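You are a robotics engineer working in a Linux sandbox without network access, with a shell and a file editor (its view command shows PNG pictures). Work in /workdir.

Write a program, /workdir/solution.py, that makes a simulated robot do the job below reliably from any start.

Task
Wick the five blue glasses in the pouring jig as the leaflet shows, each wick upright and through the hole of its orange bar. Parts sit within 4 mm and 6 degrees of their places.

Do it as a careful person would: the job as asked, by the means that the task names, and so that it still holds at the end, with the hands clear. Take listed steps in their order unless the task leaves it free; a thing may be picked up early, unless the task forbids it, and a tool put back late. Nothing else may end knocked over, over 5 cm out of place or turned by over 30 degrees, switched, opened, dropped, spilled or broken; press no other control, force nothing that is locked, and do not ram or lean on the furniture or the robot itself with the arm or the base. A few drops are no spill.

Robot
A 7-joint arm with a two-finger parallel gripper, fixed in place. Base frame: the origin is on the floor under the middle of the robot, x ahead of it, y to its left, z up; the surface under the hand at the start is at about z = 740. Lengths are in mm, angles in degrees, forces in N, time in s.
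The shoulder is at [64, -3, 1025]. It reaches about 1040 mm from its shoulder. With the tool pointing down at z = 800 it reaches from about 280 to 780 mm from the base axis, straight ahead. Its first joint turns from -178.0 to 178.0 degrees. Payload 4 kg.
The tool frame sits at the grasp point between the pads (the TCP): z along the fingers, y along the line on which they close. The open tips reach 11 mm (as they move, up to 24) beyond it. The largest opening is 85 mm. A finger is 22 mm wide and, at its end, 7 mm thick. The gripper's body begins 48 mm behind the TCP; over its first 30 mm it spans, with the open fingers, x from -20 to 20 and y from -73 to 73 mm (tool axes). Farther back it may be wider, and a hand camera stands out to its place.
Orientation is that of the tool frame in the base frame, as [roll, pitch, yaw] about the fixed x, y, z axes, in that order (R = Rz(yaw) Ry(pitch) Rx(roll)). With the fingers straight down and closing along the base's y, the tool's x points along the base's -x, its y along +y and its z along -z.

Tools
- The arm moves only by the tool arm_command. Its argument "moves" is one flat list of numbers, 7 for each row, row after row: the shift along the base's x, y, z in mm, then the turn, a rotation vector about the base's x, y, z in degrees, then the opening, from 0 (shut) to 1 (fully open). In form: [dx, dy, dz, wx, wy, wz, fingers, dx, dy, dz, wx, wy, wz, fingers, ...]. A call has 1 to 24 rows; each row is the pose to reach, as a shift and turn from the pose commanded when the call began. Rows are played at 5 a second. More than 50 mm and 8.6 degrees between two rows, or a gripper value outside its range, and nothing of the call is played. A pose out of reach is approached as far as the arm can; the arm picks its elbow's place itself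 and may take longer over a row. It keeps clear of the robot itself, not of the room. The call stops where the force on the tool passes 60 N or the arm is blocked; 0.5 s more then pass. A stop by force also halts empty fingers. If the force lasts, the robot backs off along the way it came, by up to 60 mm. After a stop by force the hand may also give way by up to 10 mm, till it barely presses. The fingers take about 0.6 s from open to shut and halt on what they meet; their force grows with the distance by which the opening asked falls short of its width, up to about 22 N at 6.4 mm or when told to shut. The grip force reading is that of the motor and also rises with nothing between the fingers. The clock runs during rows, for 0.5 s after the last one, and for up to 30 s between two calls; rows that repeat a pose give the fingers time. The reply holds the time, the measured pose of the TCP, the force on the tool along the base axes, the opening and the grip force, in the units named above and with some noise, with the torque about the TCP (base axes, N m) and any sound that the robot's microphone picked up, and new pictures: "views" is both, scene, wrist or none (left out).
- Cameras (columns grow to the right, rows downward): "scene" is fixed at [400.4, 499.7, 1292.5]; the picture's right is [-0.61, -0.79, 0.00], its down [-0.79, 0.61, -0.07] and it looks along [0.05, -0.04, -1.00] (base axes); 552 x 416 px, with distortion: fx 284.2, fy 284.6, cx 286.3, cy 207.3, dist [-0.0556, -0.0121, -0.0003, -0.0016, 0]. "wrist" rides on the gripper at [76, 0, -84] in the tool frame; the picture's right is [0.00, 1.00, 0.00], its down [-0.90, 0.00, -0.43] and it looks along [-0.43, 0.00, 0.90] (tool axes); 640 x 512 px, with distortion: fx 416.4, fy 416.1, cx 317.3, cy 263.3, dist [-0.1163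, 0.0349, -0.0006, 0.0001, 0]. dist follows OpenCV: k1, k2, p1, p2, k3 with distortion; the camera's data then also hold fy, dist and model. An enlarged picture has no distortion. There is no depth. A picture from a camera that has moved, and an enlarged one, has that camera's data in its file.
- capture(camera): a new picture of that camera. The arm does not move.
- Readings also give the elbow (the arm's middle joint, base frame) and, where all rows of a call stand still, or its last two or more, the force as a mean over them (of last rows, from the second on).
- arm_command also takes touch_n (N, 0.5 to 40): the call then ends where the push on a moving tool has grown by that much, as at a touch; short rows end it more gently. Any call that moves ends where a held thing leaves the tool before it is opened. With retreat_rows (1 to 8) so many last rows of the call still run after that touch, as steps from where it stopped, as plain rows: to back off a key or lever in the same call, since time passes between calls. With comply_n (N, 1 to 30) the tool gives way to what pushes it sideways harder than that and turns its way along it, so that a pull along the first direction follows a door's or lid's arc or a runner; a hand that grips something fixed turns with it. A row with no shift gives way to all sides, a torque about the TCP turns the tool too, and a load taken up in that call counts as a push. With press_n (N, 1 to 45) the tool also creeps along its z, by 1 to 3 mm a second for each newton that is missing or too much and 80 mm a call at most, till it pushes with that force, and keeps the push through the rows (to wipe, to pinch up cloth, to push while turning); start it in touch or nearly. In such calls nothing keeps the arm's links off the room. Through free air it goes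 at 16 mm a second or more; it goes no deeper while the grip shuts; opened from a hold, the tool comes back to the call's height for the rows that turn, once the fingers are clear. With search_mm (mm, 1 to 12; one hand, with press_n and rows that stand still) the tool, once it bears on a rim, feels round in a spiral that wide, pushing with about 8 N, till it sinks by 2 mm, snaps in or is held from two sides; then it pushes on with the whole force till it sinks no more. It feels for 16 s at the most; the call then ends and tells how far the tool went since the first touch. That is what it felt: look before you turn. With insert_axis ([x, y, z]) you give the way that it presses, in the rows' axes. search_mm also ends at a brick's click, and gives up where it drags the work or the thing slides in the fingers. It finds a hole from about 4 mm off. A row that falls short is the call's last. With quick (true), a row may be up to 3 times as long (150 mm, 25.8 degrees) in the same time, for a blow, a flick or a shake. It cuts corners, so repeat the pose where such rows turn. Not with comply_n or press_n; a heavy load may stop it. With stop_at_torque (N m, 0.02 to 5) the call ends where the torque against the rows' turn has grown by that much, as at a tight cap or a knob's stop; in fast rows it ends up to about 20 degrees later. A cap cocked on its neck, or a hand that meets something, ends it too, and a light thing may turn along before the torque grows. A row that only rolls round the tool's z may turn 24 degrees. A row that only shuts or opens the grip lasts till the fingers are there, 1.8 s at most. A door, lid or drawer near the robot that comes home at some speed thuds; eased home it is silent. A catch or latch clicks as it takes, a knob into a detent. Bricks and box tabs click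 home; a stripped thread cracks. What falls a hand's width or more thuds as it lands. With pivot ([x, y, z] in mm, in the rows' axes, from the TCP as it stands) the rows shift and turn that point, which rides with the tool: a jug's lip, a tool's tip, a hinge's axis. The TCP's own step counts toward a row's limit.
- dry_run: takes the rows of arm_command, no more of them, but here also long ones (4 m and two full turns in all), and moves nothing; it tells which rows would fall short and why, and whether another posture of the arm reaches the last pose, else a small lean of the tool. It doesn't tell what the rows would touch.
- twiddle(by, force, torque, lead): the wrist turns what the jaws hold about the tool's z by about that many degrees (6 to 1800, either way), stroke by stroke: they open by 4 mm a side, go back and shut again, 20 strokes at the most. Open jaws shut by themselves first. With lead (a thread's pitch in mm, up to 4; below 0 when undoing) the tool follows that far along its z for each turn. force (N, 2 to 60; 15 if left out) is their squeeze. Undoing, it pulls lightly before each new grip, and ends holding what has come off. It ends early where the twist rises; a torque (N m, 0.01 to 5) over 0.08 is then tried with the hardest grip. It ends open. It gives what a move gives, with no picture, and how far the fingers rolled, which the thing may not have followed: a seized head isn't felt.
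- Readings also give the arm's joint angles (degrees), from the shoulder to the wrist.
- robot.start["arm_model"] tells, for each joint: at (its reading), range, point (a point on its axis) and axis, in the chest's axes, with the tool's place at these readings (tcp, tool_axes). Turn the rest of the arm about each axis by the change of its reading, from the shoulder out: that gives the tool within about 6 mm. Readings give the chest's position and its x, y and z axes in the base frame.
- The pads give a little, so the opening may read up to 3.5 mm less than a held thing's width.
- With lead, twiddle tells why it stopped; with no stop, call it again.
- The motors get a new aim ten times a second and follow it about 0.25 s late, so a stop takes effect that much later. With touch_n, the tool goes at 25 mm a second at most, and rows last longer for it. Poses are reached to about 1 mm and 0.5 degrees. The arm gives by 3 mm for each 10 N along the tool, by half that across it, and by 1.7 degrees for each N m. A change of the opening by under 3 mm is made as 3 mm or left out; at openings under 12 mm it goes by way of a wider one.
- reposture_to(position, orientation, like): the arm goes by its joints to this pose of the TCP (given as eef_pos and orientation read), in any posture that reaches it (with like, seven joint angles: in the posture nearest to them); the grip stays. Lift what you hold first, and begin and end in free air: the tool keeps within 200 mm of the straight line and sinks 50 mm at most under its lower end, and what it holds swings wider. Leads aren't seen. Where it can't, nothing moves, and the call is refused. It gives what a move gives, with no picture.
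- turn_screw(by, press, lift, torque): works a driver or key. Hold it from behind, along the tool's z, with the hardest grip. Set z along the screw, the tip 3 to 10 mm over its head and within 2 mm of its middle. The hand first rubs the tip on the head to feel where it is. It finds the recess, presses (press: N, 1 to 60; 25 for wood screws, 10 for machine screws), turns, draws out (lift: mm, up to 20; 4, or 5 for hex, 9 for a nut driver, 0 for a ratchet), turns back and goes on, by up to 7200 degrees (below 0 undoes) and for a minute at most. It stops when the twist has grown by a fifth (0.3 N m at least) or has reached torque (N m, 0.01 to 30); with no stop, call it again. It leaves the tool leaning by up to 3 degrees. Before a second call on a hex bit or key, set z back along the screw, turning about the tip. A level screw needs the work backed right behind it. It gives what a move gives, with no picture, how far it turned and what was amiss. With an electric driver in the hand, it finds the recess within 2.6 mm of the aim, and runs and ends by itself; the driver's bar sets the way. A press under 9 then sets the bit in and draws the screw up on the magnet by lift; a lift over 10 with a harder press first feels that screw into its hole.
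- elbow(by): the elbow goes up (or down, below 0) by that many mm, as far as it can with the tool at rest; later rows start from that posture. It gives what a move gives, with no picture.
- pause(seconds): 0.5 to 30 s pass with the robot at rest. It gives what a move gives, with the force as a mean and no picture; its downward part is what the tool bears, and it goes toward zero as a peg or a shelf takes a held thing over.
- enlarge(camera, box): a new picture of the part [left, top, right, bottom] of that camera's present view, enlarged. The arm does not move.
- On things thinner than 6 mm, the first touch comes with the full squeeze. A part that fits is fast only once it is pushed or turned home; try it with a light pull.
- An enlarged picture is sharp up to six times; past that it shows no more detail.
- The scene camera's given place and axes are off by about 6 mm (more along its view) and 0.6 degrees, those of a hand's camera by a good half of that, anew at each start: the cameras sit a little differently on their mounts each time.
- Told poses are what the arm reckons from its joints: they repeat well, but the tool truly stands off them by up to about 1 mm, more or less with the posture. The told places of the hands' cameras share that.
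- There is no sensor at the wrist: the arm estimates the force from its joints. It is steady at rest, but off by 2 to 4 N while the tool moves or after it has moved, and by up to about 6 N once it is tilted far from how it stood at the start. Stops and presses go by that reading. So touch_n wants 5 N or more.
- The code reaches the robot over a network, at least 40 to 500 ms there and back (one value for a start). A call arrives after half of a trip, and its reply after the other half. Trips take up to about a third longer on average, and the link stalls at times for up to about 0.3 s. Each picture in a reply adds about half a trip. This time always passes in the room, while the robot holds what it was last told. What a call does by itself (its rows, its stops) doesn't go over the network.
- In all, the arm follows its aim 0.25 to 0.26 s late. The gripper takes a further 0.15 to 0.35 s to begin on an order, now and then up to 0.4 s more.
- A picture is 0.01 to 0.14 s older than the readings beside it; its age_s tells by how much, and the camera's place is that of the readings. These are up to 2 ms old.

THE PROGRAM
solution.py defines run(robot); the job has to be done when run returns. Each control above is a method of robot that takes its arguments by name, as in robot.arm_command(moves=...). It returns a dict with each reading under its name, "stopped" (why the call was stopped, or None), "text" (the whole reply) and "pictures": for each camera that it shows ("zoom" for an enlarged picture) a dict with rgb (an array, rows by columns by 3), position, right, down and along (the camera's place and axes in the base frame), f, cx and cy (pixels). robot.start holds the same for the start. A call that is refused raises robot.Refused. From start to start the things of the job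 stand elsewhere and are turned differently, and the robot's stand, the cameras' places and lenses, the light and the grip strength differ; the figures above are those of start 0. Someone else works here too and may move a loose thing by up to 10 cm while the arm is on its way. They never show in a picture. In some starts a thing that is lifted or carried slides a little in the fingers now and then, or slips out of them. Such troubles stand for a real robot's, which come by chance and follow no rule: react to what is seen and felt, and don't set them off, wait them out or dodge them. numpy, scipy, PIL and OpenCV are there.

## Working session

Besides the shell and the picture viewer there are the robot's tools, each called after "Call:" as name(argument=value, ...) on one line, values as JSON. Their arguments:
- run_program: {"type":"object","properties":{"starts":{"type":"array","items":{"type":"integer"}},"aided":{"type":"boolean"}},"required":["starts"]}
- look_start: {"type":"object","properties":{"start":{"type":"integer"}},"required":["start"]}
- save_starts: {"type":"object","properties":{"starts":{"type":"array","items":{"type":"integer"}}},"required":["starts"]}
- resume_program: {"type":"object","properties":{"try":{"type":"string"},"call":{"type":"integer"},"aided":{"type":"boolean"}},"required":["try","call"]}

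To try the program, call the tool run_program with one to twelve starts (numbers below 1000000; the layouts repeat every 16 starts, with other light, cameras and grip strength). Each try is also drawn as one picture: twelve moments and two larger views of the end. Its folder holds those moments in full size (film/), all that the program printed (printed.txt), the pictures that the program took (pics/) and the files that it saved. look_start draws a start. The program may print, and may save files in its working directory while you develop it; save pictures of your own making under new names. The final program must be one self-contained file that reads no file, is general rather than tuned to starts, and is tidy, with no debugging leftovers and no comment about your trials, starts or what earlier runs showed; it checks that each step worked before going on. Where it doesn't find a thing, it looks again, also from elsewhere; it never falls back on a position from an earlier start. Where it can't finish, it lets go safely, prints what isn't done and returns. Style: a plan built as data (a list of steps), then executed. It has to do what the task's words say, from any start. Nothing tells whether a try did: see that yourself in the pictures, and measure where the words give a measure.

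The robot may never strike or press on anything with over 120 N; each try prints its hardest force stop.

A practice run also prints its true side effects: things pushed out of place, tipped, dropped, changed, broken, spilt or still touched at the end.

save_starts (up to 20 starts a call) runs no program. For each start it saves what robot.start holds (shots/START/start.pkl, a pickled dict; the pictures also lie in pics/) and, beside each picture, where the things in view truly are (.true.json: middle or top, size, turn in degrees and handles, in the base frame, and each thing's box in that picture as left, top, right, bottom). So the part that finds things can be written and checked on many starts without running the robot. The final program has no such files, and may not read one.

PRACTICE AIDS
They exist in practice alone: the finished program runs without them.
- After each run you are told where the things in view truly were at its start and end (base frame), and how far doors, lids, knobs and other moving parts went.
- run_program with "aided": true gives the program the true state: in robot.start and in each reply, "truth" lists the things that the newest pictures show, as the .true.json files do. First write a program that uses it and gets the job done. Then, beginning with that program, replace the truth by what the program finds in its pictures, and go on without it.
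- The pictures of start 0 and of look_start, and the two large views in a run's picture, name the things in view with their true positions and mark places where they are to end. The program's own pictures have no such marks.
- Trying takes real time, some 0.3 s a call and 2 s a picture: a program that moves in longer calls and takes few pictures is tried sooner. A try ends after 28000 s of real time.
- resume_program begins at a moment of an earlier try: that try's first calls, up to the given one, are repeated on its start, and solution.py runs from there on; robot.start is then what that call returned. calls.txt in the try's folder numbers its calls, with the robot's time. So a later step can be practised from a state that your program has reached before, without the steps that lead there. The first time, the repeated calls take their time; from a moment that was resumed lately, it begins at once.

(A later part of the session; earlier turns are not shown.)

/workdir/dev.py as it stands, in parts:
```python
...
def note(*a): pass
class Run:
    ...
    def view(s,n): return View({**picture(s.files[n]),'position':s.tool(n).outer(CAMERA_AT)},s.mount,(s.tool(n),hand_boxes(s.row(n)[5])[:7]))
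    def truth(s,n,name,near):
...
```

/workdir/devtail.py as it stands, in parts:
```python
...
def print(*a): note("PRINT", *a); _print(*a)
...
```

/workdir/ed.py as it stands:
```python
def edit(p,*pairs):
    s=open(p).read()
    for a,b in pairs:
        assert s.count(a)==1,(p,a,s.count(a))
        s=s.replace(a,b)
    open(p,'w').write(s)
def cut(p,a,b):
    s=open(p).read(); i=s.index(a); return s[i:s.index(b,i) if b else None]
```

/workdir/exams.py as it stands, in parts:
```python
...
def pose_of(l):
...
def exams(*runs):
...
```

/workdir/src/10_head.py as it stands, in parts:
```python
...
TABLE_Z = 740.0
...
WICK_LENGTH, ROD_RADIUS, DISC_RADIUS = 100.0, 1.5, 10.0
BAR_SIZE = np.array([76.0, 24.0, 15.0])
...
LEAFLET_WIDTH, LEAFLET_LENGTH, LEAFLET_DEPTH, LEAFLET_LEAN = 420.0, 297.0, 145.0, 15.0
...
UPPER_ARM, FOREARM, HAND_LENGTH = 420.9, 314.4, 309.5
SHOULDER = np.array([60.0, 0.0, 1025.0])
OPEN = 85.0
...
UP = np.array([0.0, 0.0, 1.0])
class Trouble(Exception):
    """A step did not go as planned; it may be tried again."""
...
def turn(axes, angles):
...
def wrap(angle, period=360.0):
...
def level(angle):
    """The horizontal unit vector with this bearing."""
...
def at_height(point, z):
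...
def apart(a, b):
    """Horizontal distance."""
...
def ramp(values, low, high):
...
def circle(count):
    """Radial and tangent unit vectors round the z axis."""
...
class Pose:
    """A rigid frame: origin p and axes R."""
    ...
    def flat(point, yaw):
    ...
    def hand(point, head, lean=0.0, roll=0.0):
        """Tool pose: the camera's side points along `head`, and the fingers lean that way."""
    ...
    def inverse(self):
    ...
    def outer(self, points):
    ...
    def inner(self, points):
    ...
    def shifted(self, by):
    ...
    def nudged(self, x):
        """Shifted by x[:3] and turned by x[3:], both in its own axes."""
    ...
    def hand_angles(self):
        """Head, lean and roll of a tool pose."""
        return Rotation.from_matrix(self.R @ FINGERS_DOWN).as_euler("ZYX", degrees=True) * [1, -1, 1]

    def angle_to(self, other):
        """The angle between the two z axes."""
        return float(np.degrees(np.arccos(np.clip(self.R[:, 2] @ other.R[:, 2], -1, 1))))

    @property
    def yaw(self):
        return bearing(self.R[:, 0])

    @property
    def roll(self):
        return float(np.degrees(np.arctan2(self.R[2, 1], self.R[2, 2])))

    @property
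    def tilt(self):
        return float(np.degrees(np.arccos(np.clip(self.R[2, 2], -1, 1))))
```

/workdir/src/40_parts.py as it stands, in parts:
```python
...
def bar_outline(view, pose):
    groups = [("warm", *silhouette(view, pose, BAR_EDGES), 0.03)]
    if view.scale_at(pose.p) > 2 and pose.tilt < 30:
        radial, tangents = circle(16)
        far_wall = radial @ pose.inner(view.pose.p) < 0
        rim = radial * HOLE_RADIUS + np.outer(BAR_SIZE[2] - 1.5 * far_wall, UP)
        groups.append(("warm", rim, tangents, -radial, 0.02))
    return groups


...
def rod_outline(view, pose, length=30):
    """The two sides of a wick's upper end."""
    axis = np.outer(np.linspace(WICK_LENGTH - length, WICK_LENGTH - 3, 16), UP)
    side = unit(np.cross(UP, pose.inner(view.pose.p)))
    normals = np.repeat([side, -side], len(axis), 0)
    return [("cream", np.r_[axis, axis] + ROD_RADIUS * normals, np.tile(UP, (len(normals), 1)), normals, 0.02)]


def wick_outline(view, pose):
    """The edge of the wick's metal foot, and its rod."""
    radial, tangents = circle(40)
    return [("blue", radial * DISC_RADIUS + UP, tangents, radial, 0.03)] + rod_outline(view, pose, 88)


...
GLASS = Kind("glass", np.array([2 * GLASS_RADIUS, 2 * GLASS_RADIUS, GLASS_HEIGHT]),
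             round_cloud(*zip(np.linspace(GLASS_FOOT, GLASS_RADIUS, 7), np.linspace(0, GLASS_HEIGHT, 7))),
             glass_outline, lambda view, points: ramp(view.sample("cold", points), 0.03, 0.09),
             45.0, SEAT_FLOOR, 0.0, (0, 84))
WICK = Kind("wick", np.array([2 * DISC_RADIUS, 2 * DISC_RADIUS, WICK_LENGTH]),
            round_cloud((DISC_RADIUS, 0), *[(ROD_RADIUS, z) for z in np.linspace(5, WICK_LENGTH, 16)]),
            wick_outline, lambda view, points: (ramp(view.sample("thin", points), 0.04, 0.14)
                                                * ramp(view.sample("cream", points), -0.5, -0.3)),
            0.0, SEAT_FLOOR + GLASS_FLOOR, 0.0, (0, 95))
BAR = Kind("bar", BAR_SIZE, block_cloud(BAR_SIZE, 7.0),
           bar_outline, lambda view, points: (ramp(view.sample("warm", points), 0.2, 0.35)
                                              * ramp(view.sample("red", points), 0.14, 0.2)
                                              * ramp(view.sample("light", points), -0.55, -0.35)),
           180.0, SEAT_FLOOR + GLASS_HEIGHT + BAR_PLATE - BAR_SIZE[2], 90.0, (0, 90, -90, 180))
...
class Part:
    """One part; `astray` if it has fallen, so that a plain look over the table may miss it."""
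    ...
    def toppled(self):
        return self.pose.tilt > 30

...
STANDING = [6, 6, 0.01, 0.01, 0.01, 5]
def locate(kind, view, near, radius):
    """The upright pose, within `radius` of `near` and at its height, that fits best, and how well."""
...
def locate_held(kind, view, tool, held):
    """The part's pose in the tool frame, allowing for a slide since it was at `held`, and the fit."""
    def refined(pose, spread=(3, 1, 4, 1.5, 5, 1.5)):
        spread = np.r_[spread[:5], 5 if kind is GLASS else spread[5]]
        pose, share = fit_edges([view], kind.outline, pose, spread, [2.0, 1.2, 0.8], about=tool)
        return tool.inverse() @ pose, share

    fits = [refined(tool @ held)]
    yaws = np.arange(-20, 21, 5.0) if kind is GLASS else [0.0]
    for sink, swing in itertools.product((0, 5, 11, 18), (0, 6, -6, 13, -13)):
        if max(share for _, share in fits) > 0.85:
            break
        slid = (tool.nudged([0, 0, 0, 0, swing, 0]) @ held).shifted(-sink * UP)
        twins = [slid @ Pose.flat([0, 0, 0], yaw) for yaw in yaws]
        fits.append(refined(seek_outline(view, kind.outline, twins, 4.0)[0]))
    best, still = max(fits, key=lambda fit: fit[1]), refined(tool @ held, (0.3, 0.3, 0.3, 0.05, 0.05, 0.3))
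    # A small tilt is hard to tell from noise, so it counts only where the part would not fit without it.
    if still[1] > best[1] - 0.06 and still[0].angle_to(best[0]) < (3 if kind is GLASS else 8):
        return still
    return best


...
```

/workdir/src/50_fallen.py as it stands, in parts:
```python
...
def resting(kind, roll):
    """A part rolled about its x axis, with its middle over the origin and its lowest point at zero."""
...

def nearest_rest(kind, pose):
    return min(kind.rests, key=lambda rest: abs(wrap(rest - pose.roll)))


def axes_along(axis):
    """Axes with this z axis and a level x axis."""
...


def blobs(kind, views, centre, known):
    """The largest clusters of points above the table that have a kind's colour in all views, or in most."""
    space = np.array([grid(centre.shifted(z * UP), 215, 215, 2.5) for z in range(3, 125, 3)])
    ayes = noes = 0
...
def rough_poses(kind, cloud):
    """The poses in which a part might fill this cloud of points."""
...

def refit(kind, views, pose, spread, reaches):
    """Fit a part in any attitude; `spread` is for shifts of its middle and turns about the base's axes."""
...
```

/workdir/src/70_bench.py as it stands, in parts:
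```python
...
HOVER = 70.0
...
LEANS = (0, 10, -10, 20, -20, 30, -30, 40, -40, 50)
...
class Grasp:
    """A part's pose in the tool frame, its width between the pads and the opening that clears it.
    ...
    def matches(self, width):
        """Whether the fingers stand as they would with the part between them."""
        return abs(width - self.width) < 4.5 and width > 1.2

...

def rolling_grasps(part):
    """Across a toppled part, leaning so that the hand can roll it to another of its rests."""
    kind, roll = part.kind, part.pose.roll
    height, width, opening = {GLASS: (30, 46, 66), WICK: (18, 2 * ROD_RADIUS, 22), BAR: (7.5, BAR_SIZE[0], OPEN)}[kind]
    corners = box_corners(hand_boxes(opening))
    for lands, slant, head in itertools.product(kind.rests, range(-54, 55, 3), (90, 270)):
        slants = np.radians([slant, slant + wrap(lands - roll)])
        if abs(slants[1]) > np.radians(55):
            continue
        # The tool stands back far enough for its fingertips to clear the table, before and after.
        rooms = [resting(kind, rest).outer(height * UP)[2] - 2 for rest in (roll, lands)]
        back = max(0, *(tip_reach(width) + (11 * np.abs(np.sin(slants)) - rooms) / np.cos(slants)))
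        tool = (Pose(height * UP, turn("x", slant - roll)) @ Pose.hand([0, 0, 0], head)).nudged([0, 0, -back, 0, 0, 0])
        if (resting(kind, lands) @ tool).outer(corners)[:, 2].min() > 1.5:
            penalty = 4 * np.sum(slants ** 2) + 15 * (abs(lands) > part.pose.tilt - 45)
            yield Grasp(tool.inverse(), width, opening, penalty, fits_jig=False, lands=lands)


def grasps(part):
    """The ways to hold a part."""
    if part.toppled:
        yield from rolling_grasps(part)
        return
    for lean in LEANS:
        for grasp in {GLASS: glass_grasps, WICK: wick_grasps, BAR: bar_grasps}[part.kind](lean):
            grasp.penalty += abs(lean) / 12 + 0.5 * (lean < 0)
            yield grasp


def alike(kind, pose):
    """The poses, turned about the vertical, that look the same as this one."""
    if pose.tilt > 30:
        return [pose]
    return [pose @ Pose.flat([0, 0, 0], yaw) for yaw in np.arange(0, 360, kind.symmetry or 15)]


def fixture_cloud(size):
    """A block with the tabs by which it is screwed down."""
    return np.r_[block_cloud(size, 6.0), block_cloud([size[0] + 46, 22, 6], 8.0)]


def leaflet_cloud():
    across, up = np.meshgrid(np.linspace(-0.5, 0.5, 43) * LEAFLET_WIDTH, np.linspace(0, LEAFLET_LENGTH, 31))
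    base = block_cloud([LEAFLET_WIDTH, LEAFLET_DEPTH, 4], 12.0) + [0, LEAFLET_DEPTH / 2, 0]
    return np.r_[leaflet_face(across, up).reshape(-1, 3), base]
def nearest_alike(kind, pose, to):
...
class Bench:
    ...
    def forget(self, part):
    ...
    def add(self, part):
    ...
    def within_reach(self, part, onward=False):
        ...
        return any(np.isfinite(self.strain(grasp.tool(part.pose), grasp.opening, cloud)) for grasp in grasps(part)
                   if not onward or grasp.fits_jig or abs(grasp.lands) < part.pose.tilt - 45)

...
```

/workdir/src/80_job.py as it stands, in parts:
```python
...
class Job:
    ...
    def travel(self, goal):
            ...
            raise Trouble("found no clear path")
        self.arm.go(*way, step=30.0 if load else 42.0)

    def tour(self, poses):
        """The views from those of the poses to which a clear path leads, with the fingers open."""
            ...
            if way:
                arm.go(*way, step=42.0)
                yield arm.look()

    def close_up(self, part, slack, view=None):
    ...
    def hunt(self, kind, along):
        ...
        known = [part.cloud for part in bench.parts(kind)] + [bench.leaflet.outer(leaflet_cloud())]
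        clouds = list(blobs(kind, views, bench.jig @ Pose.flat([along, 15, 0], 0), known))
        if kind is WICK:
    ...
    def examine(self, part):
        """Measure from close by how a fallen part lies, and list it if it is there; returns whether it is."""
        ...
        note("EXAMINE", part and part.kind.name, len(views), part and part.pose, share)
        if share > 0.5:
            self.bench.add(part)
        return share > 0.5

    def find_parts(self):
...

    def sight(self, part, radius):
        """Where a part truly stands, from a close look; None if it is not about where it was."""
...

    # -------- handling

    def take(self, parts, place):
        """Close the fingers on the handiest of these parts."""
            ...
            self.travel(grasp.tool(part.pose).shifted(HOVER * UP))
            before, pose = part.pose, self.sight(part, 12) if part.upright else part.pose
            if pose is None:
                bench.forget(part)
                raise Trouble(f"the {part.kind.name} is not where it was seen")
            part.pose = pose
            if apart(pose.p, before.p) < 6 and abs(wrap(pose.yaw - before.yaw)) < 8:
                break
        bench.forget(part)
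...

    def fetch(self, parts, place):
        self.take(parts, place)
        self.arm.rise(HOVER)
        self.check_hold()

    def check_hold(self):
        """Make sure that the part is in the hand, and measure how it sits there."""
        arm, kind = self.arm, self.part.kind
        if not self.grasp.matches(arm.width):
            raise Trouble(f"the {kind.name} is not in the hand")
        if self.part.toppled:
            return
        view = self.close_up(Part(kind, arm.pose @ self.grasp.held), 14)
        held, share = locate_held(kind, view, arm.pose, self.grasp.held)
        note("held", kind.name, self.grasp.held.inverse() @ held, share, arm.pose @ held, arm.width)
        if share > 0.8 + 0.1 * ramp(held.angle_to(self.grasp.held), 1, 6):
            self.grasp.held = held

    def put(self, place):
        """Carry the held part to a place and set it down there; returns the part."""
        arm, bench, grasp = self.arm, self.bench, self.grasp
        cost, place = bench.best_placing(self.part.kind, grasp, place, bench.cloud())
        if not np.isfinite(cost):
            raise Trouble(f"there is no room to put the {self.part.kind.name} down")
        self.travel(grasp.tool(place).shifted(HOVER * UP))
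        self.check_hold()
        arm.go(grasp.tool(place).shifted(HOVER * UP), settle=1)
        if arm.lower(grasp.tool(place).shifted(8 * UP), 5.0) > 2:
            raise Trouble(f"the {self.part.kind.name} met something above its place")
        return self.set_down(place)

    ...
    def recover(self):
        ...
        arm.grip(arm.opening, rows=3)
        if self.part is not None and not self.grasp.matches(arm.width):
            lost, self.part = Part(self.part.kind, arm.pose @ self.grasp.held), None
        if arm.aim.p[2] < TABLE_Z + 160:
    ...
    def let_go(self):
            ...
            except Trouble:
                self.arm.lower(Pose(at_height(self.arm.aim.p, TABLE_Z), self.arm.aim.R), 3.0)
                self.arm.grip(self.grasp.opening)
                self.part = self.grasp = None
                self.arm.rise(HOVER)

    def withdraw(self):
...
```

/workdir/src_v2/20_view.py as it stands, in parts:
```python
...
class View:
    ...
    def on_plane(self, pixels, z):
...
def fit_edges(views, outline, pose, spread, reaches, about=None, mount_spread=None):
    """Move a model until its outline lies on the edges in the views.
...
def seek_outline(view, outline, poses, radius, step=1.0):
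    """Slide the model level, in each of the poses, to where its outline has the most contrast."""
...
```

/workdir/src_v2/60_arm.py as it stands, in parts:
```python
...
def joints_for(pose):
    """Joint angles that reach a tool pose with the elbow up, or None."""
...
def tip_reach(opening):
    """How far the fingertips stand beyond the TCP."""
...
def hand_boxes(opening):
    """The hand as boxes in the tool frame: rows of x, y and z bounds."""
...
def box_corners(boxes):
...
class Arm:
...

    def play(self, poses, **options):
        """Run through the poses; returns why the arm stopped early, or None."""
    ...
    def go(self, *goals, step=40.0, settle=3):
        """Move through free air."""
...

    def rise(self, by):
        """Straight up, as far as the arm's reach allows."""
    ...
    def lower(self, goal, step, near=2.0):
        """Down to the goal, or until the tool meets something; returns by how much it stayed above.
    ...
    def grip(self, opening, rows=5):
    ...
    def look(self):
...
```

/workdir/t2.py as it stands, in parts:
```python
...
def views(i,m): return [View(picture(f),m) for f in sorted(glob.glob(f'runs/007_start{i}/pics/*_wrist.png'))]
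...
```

```bash
cd /workdir && python - <<'E'
from ed import *
edit('src/10_head.py',('''LEAFLET_WIDTH, LEAFLET''','''TOPPLED = 45.0  # A part that tilts by more than this counts as lying.
LEAFLET_WIDTH, LEAFLET'''))
edit('src/40_parts.py',('''    if pose.tilt > 30:
        return cone''','''    if pose.tilt > TOPPLED:
        return cone'''),('> 2 and pose.tilt < 30:','> 2 and pose.tilt < TOPPLED:'),('return self.pose.tilt > 30','return self.pose.tilt > TOPPLED'),
('normals, 0.02)]\n\n\ndef wick','normals, 0.06)]\n\n\ndef wick'),
('''    """The edge of the wick's metal foot, and its rod."""
    radial, tangents = circle(40)
    return [("blue", radial * DISC_RADIUS + UP, tangents, radial, 0.03)] + rod_outline(view, pose, 88)
''','''    """The edge of the wick's metal foot, and as much of the rod as does not appear against the foot."""
    radial, tangents = circle(40)
    eye = pose.inner(view.pose.p)
    lowest = np.clip(1.2 * DISC_RADIUS * abs(eye[2]) / (np.hypot(*eye[:2]) + 1), 12, 80)
    return [("blue", radial * DISC_RADIUS + UP, tangents, radial, 0.03)] + rod_outline(view, pose, WICK_LENGTH - lowest)
'''),
('''    for sink, swing in itertools.product((0, 5, 11, 18), (0, 6, -6, 13, -13)):''','''    sinks = (0, 5, 11, 18, 27, 36) if kind is WICK else (0, 5, 11, 18)
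    for sink, swing in itertools.product(sinks, (0, 6, -6, 13, -13)):'''))

p='src/50_fallen.py'
edit(p,('215, 215, 2.5)','215, 240, 2.5)'),(cut(p,'def refit(',None),'''def refit(outline, views, part, spread, reaches):
    """Fit a part in any attitude; `spread` is for shifts of its middle and turns about the base's axes."""
    pose, share = fit_edges(views, outline, part.pose, spread, reaches, Pose.flat(part.middle, 0))
    if part.kind is WICK or outline is cone_outline or (part.kind is GLASS and part.toppled):
        pose = Pose(pose.p, axes_along(pose.R[:, 2]))
    return Part(part.kind, pose, astray=True), share


def polish(views, part, spread):
    """The closest fit near a rough one."""
    kind, pose = part.kind, part.pose
    if not part.toppled:
        twins = [pose @ Pose.flat([0, 0, 0], yaw) for yaw in range(0, 45 if kind is GLASS else 1, 5)]
        pose, _ = max((seek_outline(view, kind.outline, twins, 8) for view in views), key=lambda found: found[1])
    return refit(kind.outline, views, Part(kind, pose), spread, [4, 2, 1.2])


def locate_fallen(kind, views, clouds):
    """The part that best fills one of these clouds of points, or None, and how well it fits the views.

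    It is taken to lie on the table, or else level on something, unless it fits clearly better aslant.
    """
    outline, aslant, fits = cone_outline if kind is GLASS else kind.outline, [6, 6, 8, 10, 10, 10], []
    roughs = [refit(outline, views, Part(kind, pose), aslant, [8, 4, 2, 1.2])
              for cloud in clouds for pose in rough_poses(kind, cloud)]
    for rough, _ in sorted(roughs, key=lambda fit: -fit[1])[:4]:
        rest = resting(kind, min(kind.rests, key=lambda roll: abs(wrap(roll - rough.pose.roll))))
        low = Part(kind, Pose.flat(at_height(rough.middle, TABLE_Z), rough.pose.yaw) @ rest)
        raised = Part(kind, low.pose.shifted(rough.middle - low.middle))
        for start, spread, handicap in ((low, STANDING, 0), (raised, [6, 6, 6, 0.01, 0.01, 5], 0.06), (rough, aslant, 0.1)):
            part, share = polish(views, start, spread)
            if part.lift > -2:
                fits.append((part, share - handicap))
    return max(fits, key=lambda fit: fit[1], default=(None, 0.0))
'''))

edit('src/60_arm.py',('''    def play(self, poses''','''    @property
    def gripping(self):
        """Whether anything keeps the fingers from closing as far as they were told."""
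        return self.width > 1.03 * self.opening + 0.35

    def play(self, poses'''),
('''    def rise(self, by):''','''    def lift_elbow(self):
        """The elbow drifts aside as the arm moves; bring it back over the hand, where it is out of the way."""
        joints = joints_for(self.pose)
        if joints is not None:
            sunk = SHOULDER[2] + UPPER_ARM * np.cos(np.radians(joints[1])) - self.reading["elbow"][2]
            if sunk > 20:
                self.reading = self.robot.elbow(by=float(sunk))
                note("elbow", sunk, SHOULDER[2] + UPPER_ARM * np.cos(np.radians(joints[1])) - self.reading["elbow"][2], self.aim.inverse() @ self.pose)

    def rise(self, by):'''))

p='src/70_bench.py'
edit(p,(cut(p,'def rolling_grasps(part):','def fixture_cloud'),'''def rolling_grasps(part):
    """Across a toppled part, leaning so that the hand can roll it to another of its rests."""
    kind, roll = part.kind, part.pose.roll
    heights, width, opening = {GLASS: ([30], 46, 66), WICK: ([18, 30, 42, 54], 2 * ROD_RADIUS, 16),
                               BAR: ([BAR_SIZE[2] / 2], BAR_SIZE[0], OPEN)}[kind]
    corners = box_corners(hand_boxes(opening))
    for height, lands, slant, head in itertools.product(heights, kind.rests, range(-54, 55, 3), (90, 270)):
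        slants = np.radians([slant, slant + wrap(lands - roll)])
        if abs(slants[1]) > np.radians(55):
            continue
        # The tool stands back far enough for its fingertips to clear the table, before and after.
        rooms = [resting(kind, rest).outer(height * UP)[2] - 1.7 for rest in (roll, lands)]
        back = max(0, *(tip_reach(width) + (11 * np.abs(np.sin(slants)) - rooms) / np.cos(slants)))
        tool = (Pose(height * UP, turn("x", slant - roll)) @ Pose.hand([0, 0, 0], head)).nudged([0, 0, -back, 0, 0, 0])
        if (resting(kind, lands) @ tool).outer(corners)[:, 2].min() > 1.5:
            penalty = 4 * np.sum(slants ** 2) + 60 / min(rooms) + 15 * (abs(lands) > part.pose.tilt - TOPPLED)
            yield Grasp(tool.inverse(), width, opening, penalty, fits_jig=False, lands=lands)


def crosswise_grasps(part):
    """The other way across a toppled part, good only for laying it down where there is more room."""
    frame = Pose.flat(at_height(part.middle, TABLE_Z + part.lift), part.pose.yaw)
    _, width, height = np.ptp(frame.inner(part.cloud), axis=0)
    for lean, head in itertools.product(LEANS if width < OPEN - 10 else (), (0, 180)):
        sine, cosine, tip = np.sin(np.radians(lean)), np.cos(np.radians(lean)), tip_reach(width)
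        tcp = max(0.6 * height, 2.5 + tip * cosine + 11 * abs(sine)) * UP - (tip - 8) * sine * level(head)
        yield Grasp((frame @ Pose.hand(tcp, head, lean)).inverse() @ part.pose, width, width + 10,
                    30 + abs(lean) / 12, fits_jig=False, lands=nearest_rest(part))


def grasps(part):
    """The ways to hold a part."""
    if part.toppled:
        yield from itertools.chain(rolling_grasps(part), crosswise_grasps(part))
        return
    for lean in LEANS:
        for grasp in {GLASS: glass_grasps, WICK: wick_grasps, BAR: bar_grasps}[part.kind](lean):
            grasp.penalty += abs(lean) / 12 + 0.5 * (lean < 0) + 40 * abs(grasp.tool(part.pose).R[2, 1])
            yield grasp


def alike(kind, pose):
    """The poses, turned about the vertical, that look the same as this one."""
    if pose.tilt > TOPPLED:
        return [pose]
    return [pose @ Pose.flat([0, 0, 0], yaw) for yaw in np.arange(0, 360, kind.symmetry or 15)]


'''),('''abs(grasp.lands) < part.pose.tilt - 45)''','''abs(grasp.lands) < part.pose.tilt - TOPPLED)'''),
('''        return abs(width - self.width) < 4.5 and width > 1.2''','''        return abs(width - self.width) < min(4.5, 0.6 * self.width)'''))
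p='src/50_fallen.py'
edit(p,(cut(p,'def nearest_rest(','def axes_along'),'''def nearest_rest(part):
    return min(part.kind.rests, key=lambda rest: abs(wrap(rest - part.pose.roll)))


'''),('''        rest = resting(kind, min(kind.rests, key=lambda roll: abs(wrap(roll - rough.pose.roll))))
        low = Part(kind, Pose.flat(at_height(rough.middle, TABLE_Z), rough.pose.yaw) @ rest)
''','''        low = Part(kind, Pose.flat(at_height(rough.middle, TABLE_Z), rough.pose.yaw) @ resting(kind, nearest_rest(rough)))
'''))
E
cat > t38.py <<'E'
from exams import *
import sys,time
for i,e in enumerate(exams(*sys.argv[2:])):
    if i%2!=int(sys.argv[1]): continue
    t0=time.time(); kind=e['kind']; part,share=locate_fallen(kind,[e['run'].view(n) for n in e['ns']],[Part(kind,e['prev']).cloud])
    print(e['name'],kind.name,part and ((part.middle-e['centre']).round(1).tolist(),'%.0f/%d'%(part.pose.tilt,e['tilt'])),'%.2f (%.2f)'%(share,e['share']),'%.0fs'%(time.time()-t0),flush=True)
E
python t38.py 0 016 > o1.txt 2>&1 & python t38.py 1 016 > o2.txt 2>&1; wait; sort o1.txt o2.txt
```

```text
240#221 wick ([-0.2, -0.3, -0.0], '0/0') 0.88 (0.86) 6s
240#412 bar ([0.1, -0.0, 0.5], '0/0') 0.99 (0.99) 4s
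241#130 glass ([0.2, 0.6, 0.0], '0/0') 0.97 (0.48) 5s
241#197 wick ([-0.2, 0.6, 1.7], '0/0') 0.89 (0.89) 5s
242#153 glass ([1.0, -3.0, 1.7], '84/84') 0.74 (0.72) 5s
243#292 wick ([1.1, -1.1, 0.5], '95/95') 0.61 (0.61) 3s
243#347 wick ([0.9, -1.0, 0.5], '95/95') 0.60 (0.60) 3s
243#399 wick ([0.3, 0.1, 0.0], '0/0') 0.88 (0.84) 5s
243#540 bar ([-0.2, -0.1, 0.5], '180/180') 0.93 (0.93) 3s
243#589 bar ([0.5, 0.0, -0.0], '90/90') 0.95 (0.95) 2s
243#613 bar ([0.4, 0.3, 0.5], '0/0') 0.98 (0.98) 3s
243#77 glass ([-0.5, -0.1, -0.0], '0/0') 0.97 (0.41) 5s
244#122 glass ([-0.2, -0.8, -0.0], '0/0') 0.98 (0.41) 5s
244#294 wick ([-0.3, 0.2, 0.5], '95/95') 0.59 (0.59) 4s
244#328 wick ([-1.6, 0.1, 0.5], '95/95') 0.59 (0.60) 3s
244#375 wick ([-0.6, 0.3, 0.5], '95/96') 0.59 (0.59) 4s
244#425 wick ([0.3, -0.3, 0.5], '95/95') 0.64 (0.64) 3s
244#452 wick ([-0.3, 0.2, 0.0], '0/0') 0.73 (0.83) 5s
244#639 wick ([-0.4, -0.1, 0.3], '31/31') 0.87 (0.85) 6s
245#244 wick ([-0.0, -0.2, -0.1], '0/0') 0.87 (0.86) 5s
245#401 bar ([-0.1, -0.2, 0.5], '180/180') 0.96 (0.96) 4s
245#491 bar ([-0.6, 0.0, 0.0], '90/90') 1.00 (1.00) 3s
245#518 bar ([-0.6, 0.1, 0.5], '0/0') 1.00 (1.00) 4s
246#189 glass ([0.4, -0.4, 0.3], '0/0') 0.91 (0.55) 5s
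246#348 wick ([-0.4, -1.1, 0.4], '0/0') 0.92 (0.54) 5s
246#398 wick ([-1.2, 0.1, 0.5], '98/97') 0.77 (0.75) 3s
247#228 wick ([0.8, -0.6, 0.8], '0/0') 0.89 (0.88) 5s
247#324 wick ([-0.2, -0.3, -0.3], '98/97') 0.70 (0.73) 3s
```

```bash
cd /workdir && python - <<'E'
from ed import *
p='src/80_job.py'
edit(p,('''        self.arm.go(*way, step=30.0 if load else 42.0)
''','''        self.arm.go(*way, step=30.0 if load else 42.0)
        self.arm.lift_elbow()
'''),
('''                arm.go(*way, step=42.0)
''','''                arm.go(*way, step=42.0)
                arm.lift_elbow()
'''),
('Pose.flat([along, 15, 0], 0)','Pose.flat([along, -10, 0], 0)'),
('''        if share > 0.5:
            self.bench.add(part)
        return share > 0.5
''','''        if share > 0.45:
            self.bench.add(part)
        return share > 0.45
'''),
(cut(p,'    def sight(self','    # -------- handling'),'''    def sight(self, part):
        """Where an upright part truly stands, from a close look."""
        pose, share = locate(part.kind, self.close_up(part, 16), part.pose.p, 12)
        note("sight", part.kind.name, pose, share)
        if share < 0.6:
            self.bench.forget(part)
            if share > 0.25:
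                self.examine(part)
            raise Trouble(f"the {part.kind.name} is not as it was seen")
        return nearest_alike(part.kind, pose, part.pose)

'''),
('''            before, pose = part.pose, self.sight(part, 12) if part.upright else part.pose
            if pose is None:
                bench.forget(part)
                raise Trouble(f"the {part.kind.name} is not where it was seen")
            part.pose = pose
            if apart(pose.p, before.p) < 6 and abs(wrap(pose.yaw - before.yaw)) < 8:
''','''            before, part.pose = part.pose, self.sight(part) if part.upright else part.pose
            if apart(part.pose.p, before.p) < 6 and abs(wrap(part.pose.yaw - before.yaw)) < 8:
'''),
(cut(p,'    def fetch(self','    def put(self'),'''    def fetch(self, parts, place):
        """Lift one of these parts; one that all but slides from the fingers is set down again at once."""
        self.take(parts, place)
        self.arm.rise(HOVER)
        if self.check_hold() > 15 or not self.grasp.matches(self.arm.width):
            name = self.part.kind.name
            self.set_down_here()
            raise Trouble(f"the {name} slid in the fingers")

    def check_hold(self):
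        """Make sure that the part is in the hand, and measure how it sits there; returns how far it has slid."""
        arm, kind, before = self.arm, self.part.kind, self.grasp.held
        if not arm.gripping:
            raise Trouble(f"the {kind.name} is not in the hand")
        if not self.part.toppled:
            held, share = locate_held(kind, self.close_up(Part(kind, arm.pose @ before), 14), arm.pose, before)
            note("held", kind.name, before.inverse() @ held, share, arm.pose @ held, arm.width)
            if share > 0.8 + 0.1 * ramp(held.angle_to(before), 1, 6):
                self.grasp.held = held
        return np.linalg.norm(self.grasp.held.p - before.p)

    def set_down_here(self):
        """Lower the held part until it meets whatever is below, let go and draw back."""
        arm, start = self.arm, self.arm.aim
        arm.lower(start.shifted(-(Part(self.part.kind, start @ self.grasp.held).lift + 3) * UP), 2.5)
        arm.grip(self.grasp.opening)
        self.part = self.grasp = None
        arm.go(start, step=15.0)

'''),
('''        if self.part is not None and not self.grasp.matches(arm.width):
            lost''','''        if self.part is not None and not arm.gripping:
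            lost'''),
('''            arm.rise(HOVER)
        if bench is None:''','''            arm.rise(HOVER)
        arm.lift_elbow()
        if bench is None:'''),
('''                self.arm.lower(Pose(at_height(self.arm.aim.p, TABLE_Z), self.arm.aim.R), 3.0)
                self.arm.grip(self.grasp.opening)
                self.part = self.grasp = None
                self.arm.rise(HOVER)
''','''                self.set_down_here()
'''))
E
cat > t39.py <<'E'
from exams import *
import sys
A=[];S=[];I=[]
for d in sorted(glob.glob('runs/016_*')+glob.glob('runs/014_*'))[int(sys.argv[1])::2]:
    r=Run(os.path.basename(d)); L=open(d+'/notes.txt').read().splitlines(); jig=pose_of([l for l in L if ' mount ' in l][0])
    for l in L:
        w=l.split()
        if len(w)>4 and w[3]=='wick' and w[2] in('held','sight','inspect'):
            n=int(w[0][1:]); v=r.view(n); pose=pose_of(l)
            if w[2]=='held':
                tool=r.tool(n); held,share=locate_held(WICK,v,tool,tool.inverse()@pose); c=Part(WICK,tool@held).middle; t=r.truth(n,'long wick',c); e=c-t['centre']; A.append((share,*abs(e)))
                if share<0.8 or abs(e).max()>2: print(d[-3:],l[:20],'%.2f'%share,e.round(1),tool.hand_angles().round())
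            elif w[2]=='sight': S.append(locate(WICK,v,pose.p,12)[1])
            else:
                seat=np.clip(round(jig.inner(v.on_plane(v.size/2,790))[0]/75),-2,2); place=jig@Pose.flat([75*seat,0,13.2],0)
                I.append((any('long wick' in t['name'] and apart(t['centre'],place.p)<3 for t in r.log[n][9]),locate(WICK,v,place.p,10)[1]))
print('held',np.percentile(A,[0,10,50,100],axis=0),'sight',np.percentile(S,[0,10,50]),'inspect',np.percentile([s for h,s in I if h],[0,10,50]),[round(s,2) for h,s in I if not h])
E
python t39.py 0 > o1.txt 2>&1 & python t39.py 1 > o2.txt 2>&1; wait; cat o1.txt o2.txt
```

```text
204 #215 t410 held wick  0.73 [-0.2 -0.8 -0.9] [-60. -20.   0.]
206 #213 t400 held wick  0.66 [ 0.1 -1.  -0. ] [158. -20.  -0.]
210 #213 t417 held wick  0.65 [-0.   0.5 -0.4] [165. -10.   0.]
240 #146 t310 held wick  0.75 [-0.4  0.8 -0.2] [45. -0. -0.]
240 #262 t612 held wick  0.67 [ 0.8 -1.9 -3.3] [-45.  -0.   0.]
244 #186 t398 held wick  0.79 [-0.2  0.5 -0.2] [45. -0.  0.]
244 #269 t568 held wick  0.39 [  3.   -5.6 -18.1] [121.   0.   0.]
244 #461 t994 held wick  0.76 [-0.7 -0.5 -0.5] [-45.   0.   0.]
held [[ 0.39  0.    0.01  0.01]
 [ 0.82  0.07  0.07  0.06]
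 [ 0.96  0.29  0.43  0.32]
 [ 1.    3.03  5.65 18.1 ]] sight [0.76 0.86 0.97] inspect [0.94 0.97 0.99] [0.43, 0.46, 0.44, 0.4]
205 #130 t241 held wick  0.76 [ 0.8 -0.3  0.2] [45. 10.  0.]
205 #190 t347 held wick  0.75 [ 0.1 -0.7  0.3] [-144.  -20.   -0.]
207 #140 t278 held wick  0.73 [ 0.  -0.1 -0.8] [30. 10.  0.]
207 #223 t433 held wick  0.62 [-0.7  0.4 -0.2] [158. -30.   0.]
207 #227 t444 held wick  0.72 [-0.1  0.3  0.2] [-60. -30.  -0.]
209 #127 t243 held wick  0.90 [2.6 0.6 2.1] [45. 10. -0.]
209 #130 t249 held wick  0.88 [ 1.1 -2.2  2. ] [-45.  11.  -0.]
209 #189 t349 held wick  0.61 [ 0.  -1.2 -0.7] [159. -20.   0.]
222 #235 t529 held wick  0.73 [-0.8 -0.3 -0.8] [-142.  -20.    0.]
241 #228 t436 held wick  0.84 [ 4.   3.5 -3.4] [21. 10. -0.]
241 #317 t601 held wick  0.67 [-0.4  0.9  0.1] [-60. -30.   0.]
243 #183 t378 held wick  0.80 [ 0.5  0.6 -0. ] [45. 10. -0.]
243 #408 t808 held wick  0.73 [ 0.2 -0.1 -0.1] [-45.  -0.  -0.]
245 #156 t337 held wick  0.76 [ 0.1 -0.3 -0. ] [-0. -0.  0.]
245 #291 t614 held wick  0.68 [-0.3  0.9 -0.2] [-90.   0.  -0.]
247 #163 t382 held wick  0.76 [ 0.6 -0.4 -0.4] [60. -0. -0.]
247 #167 t392 held wick  0.96 [ 0.6 -1.1  2.5] [-60.  -0.  -0.]
247 #259 t558 held wick  0.89 [ 2.6 -0.3  1.4] [30. 10.  0.]
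247 #263 t565 held wick  0.98 [ 0.1 -0.5  2. ] [-15.  10.  -0.]
held [[0.61 0.01 0.   0.  ]
 [0.76 0.06 0.07 0.07]
 [0.95 0.32 0.42 0.33]
 [0.98 4.   3.54 3.44]] sight [0.71 0.86 0.97] inspect [0.96 0.97 0.97] []
```

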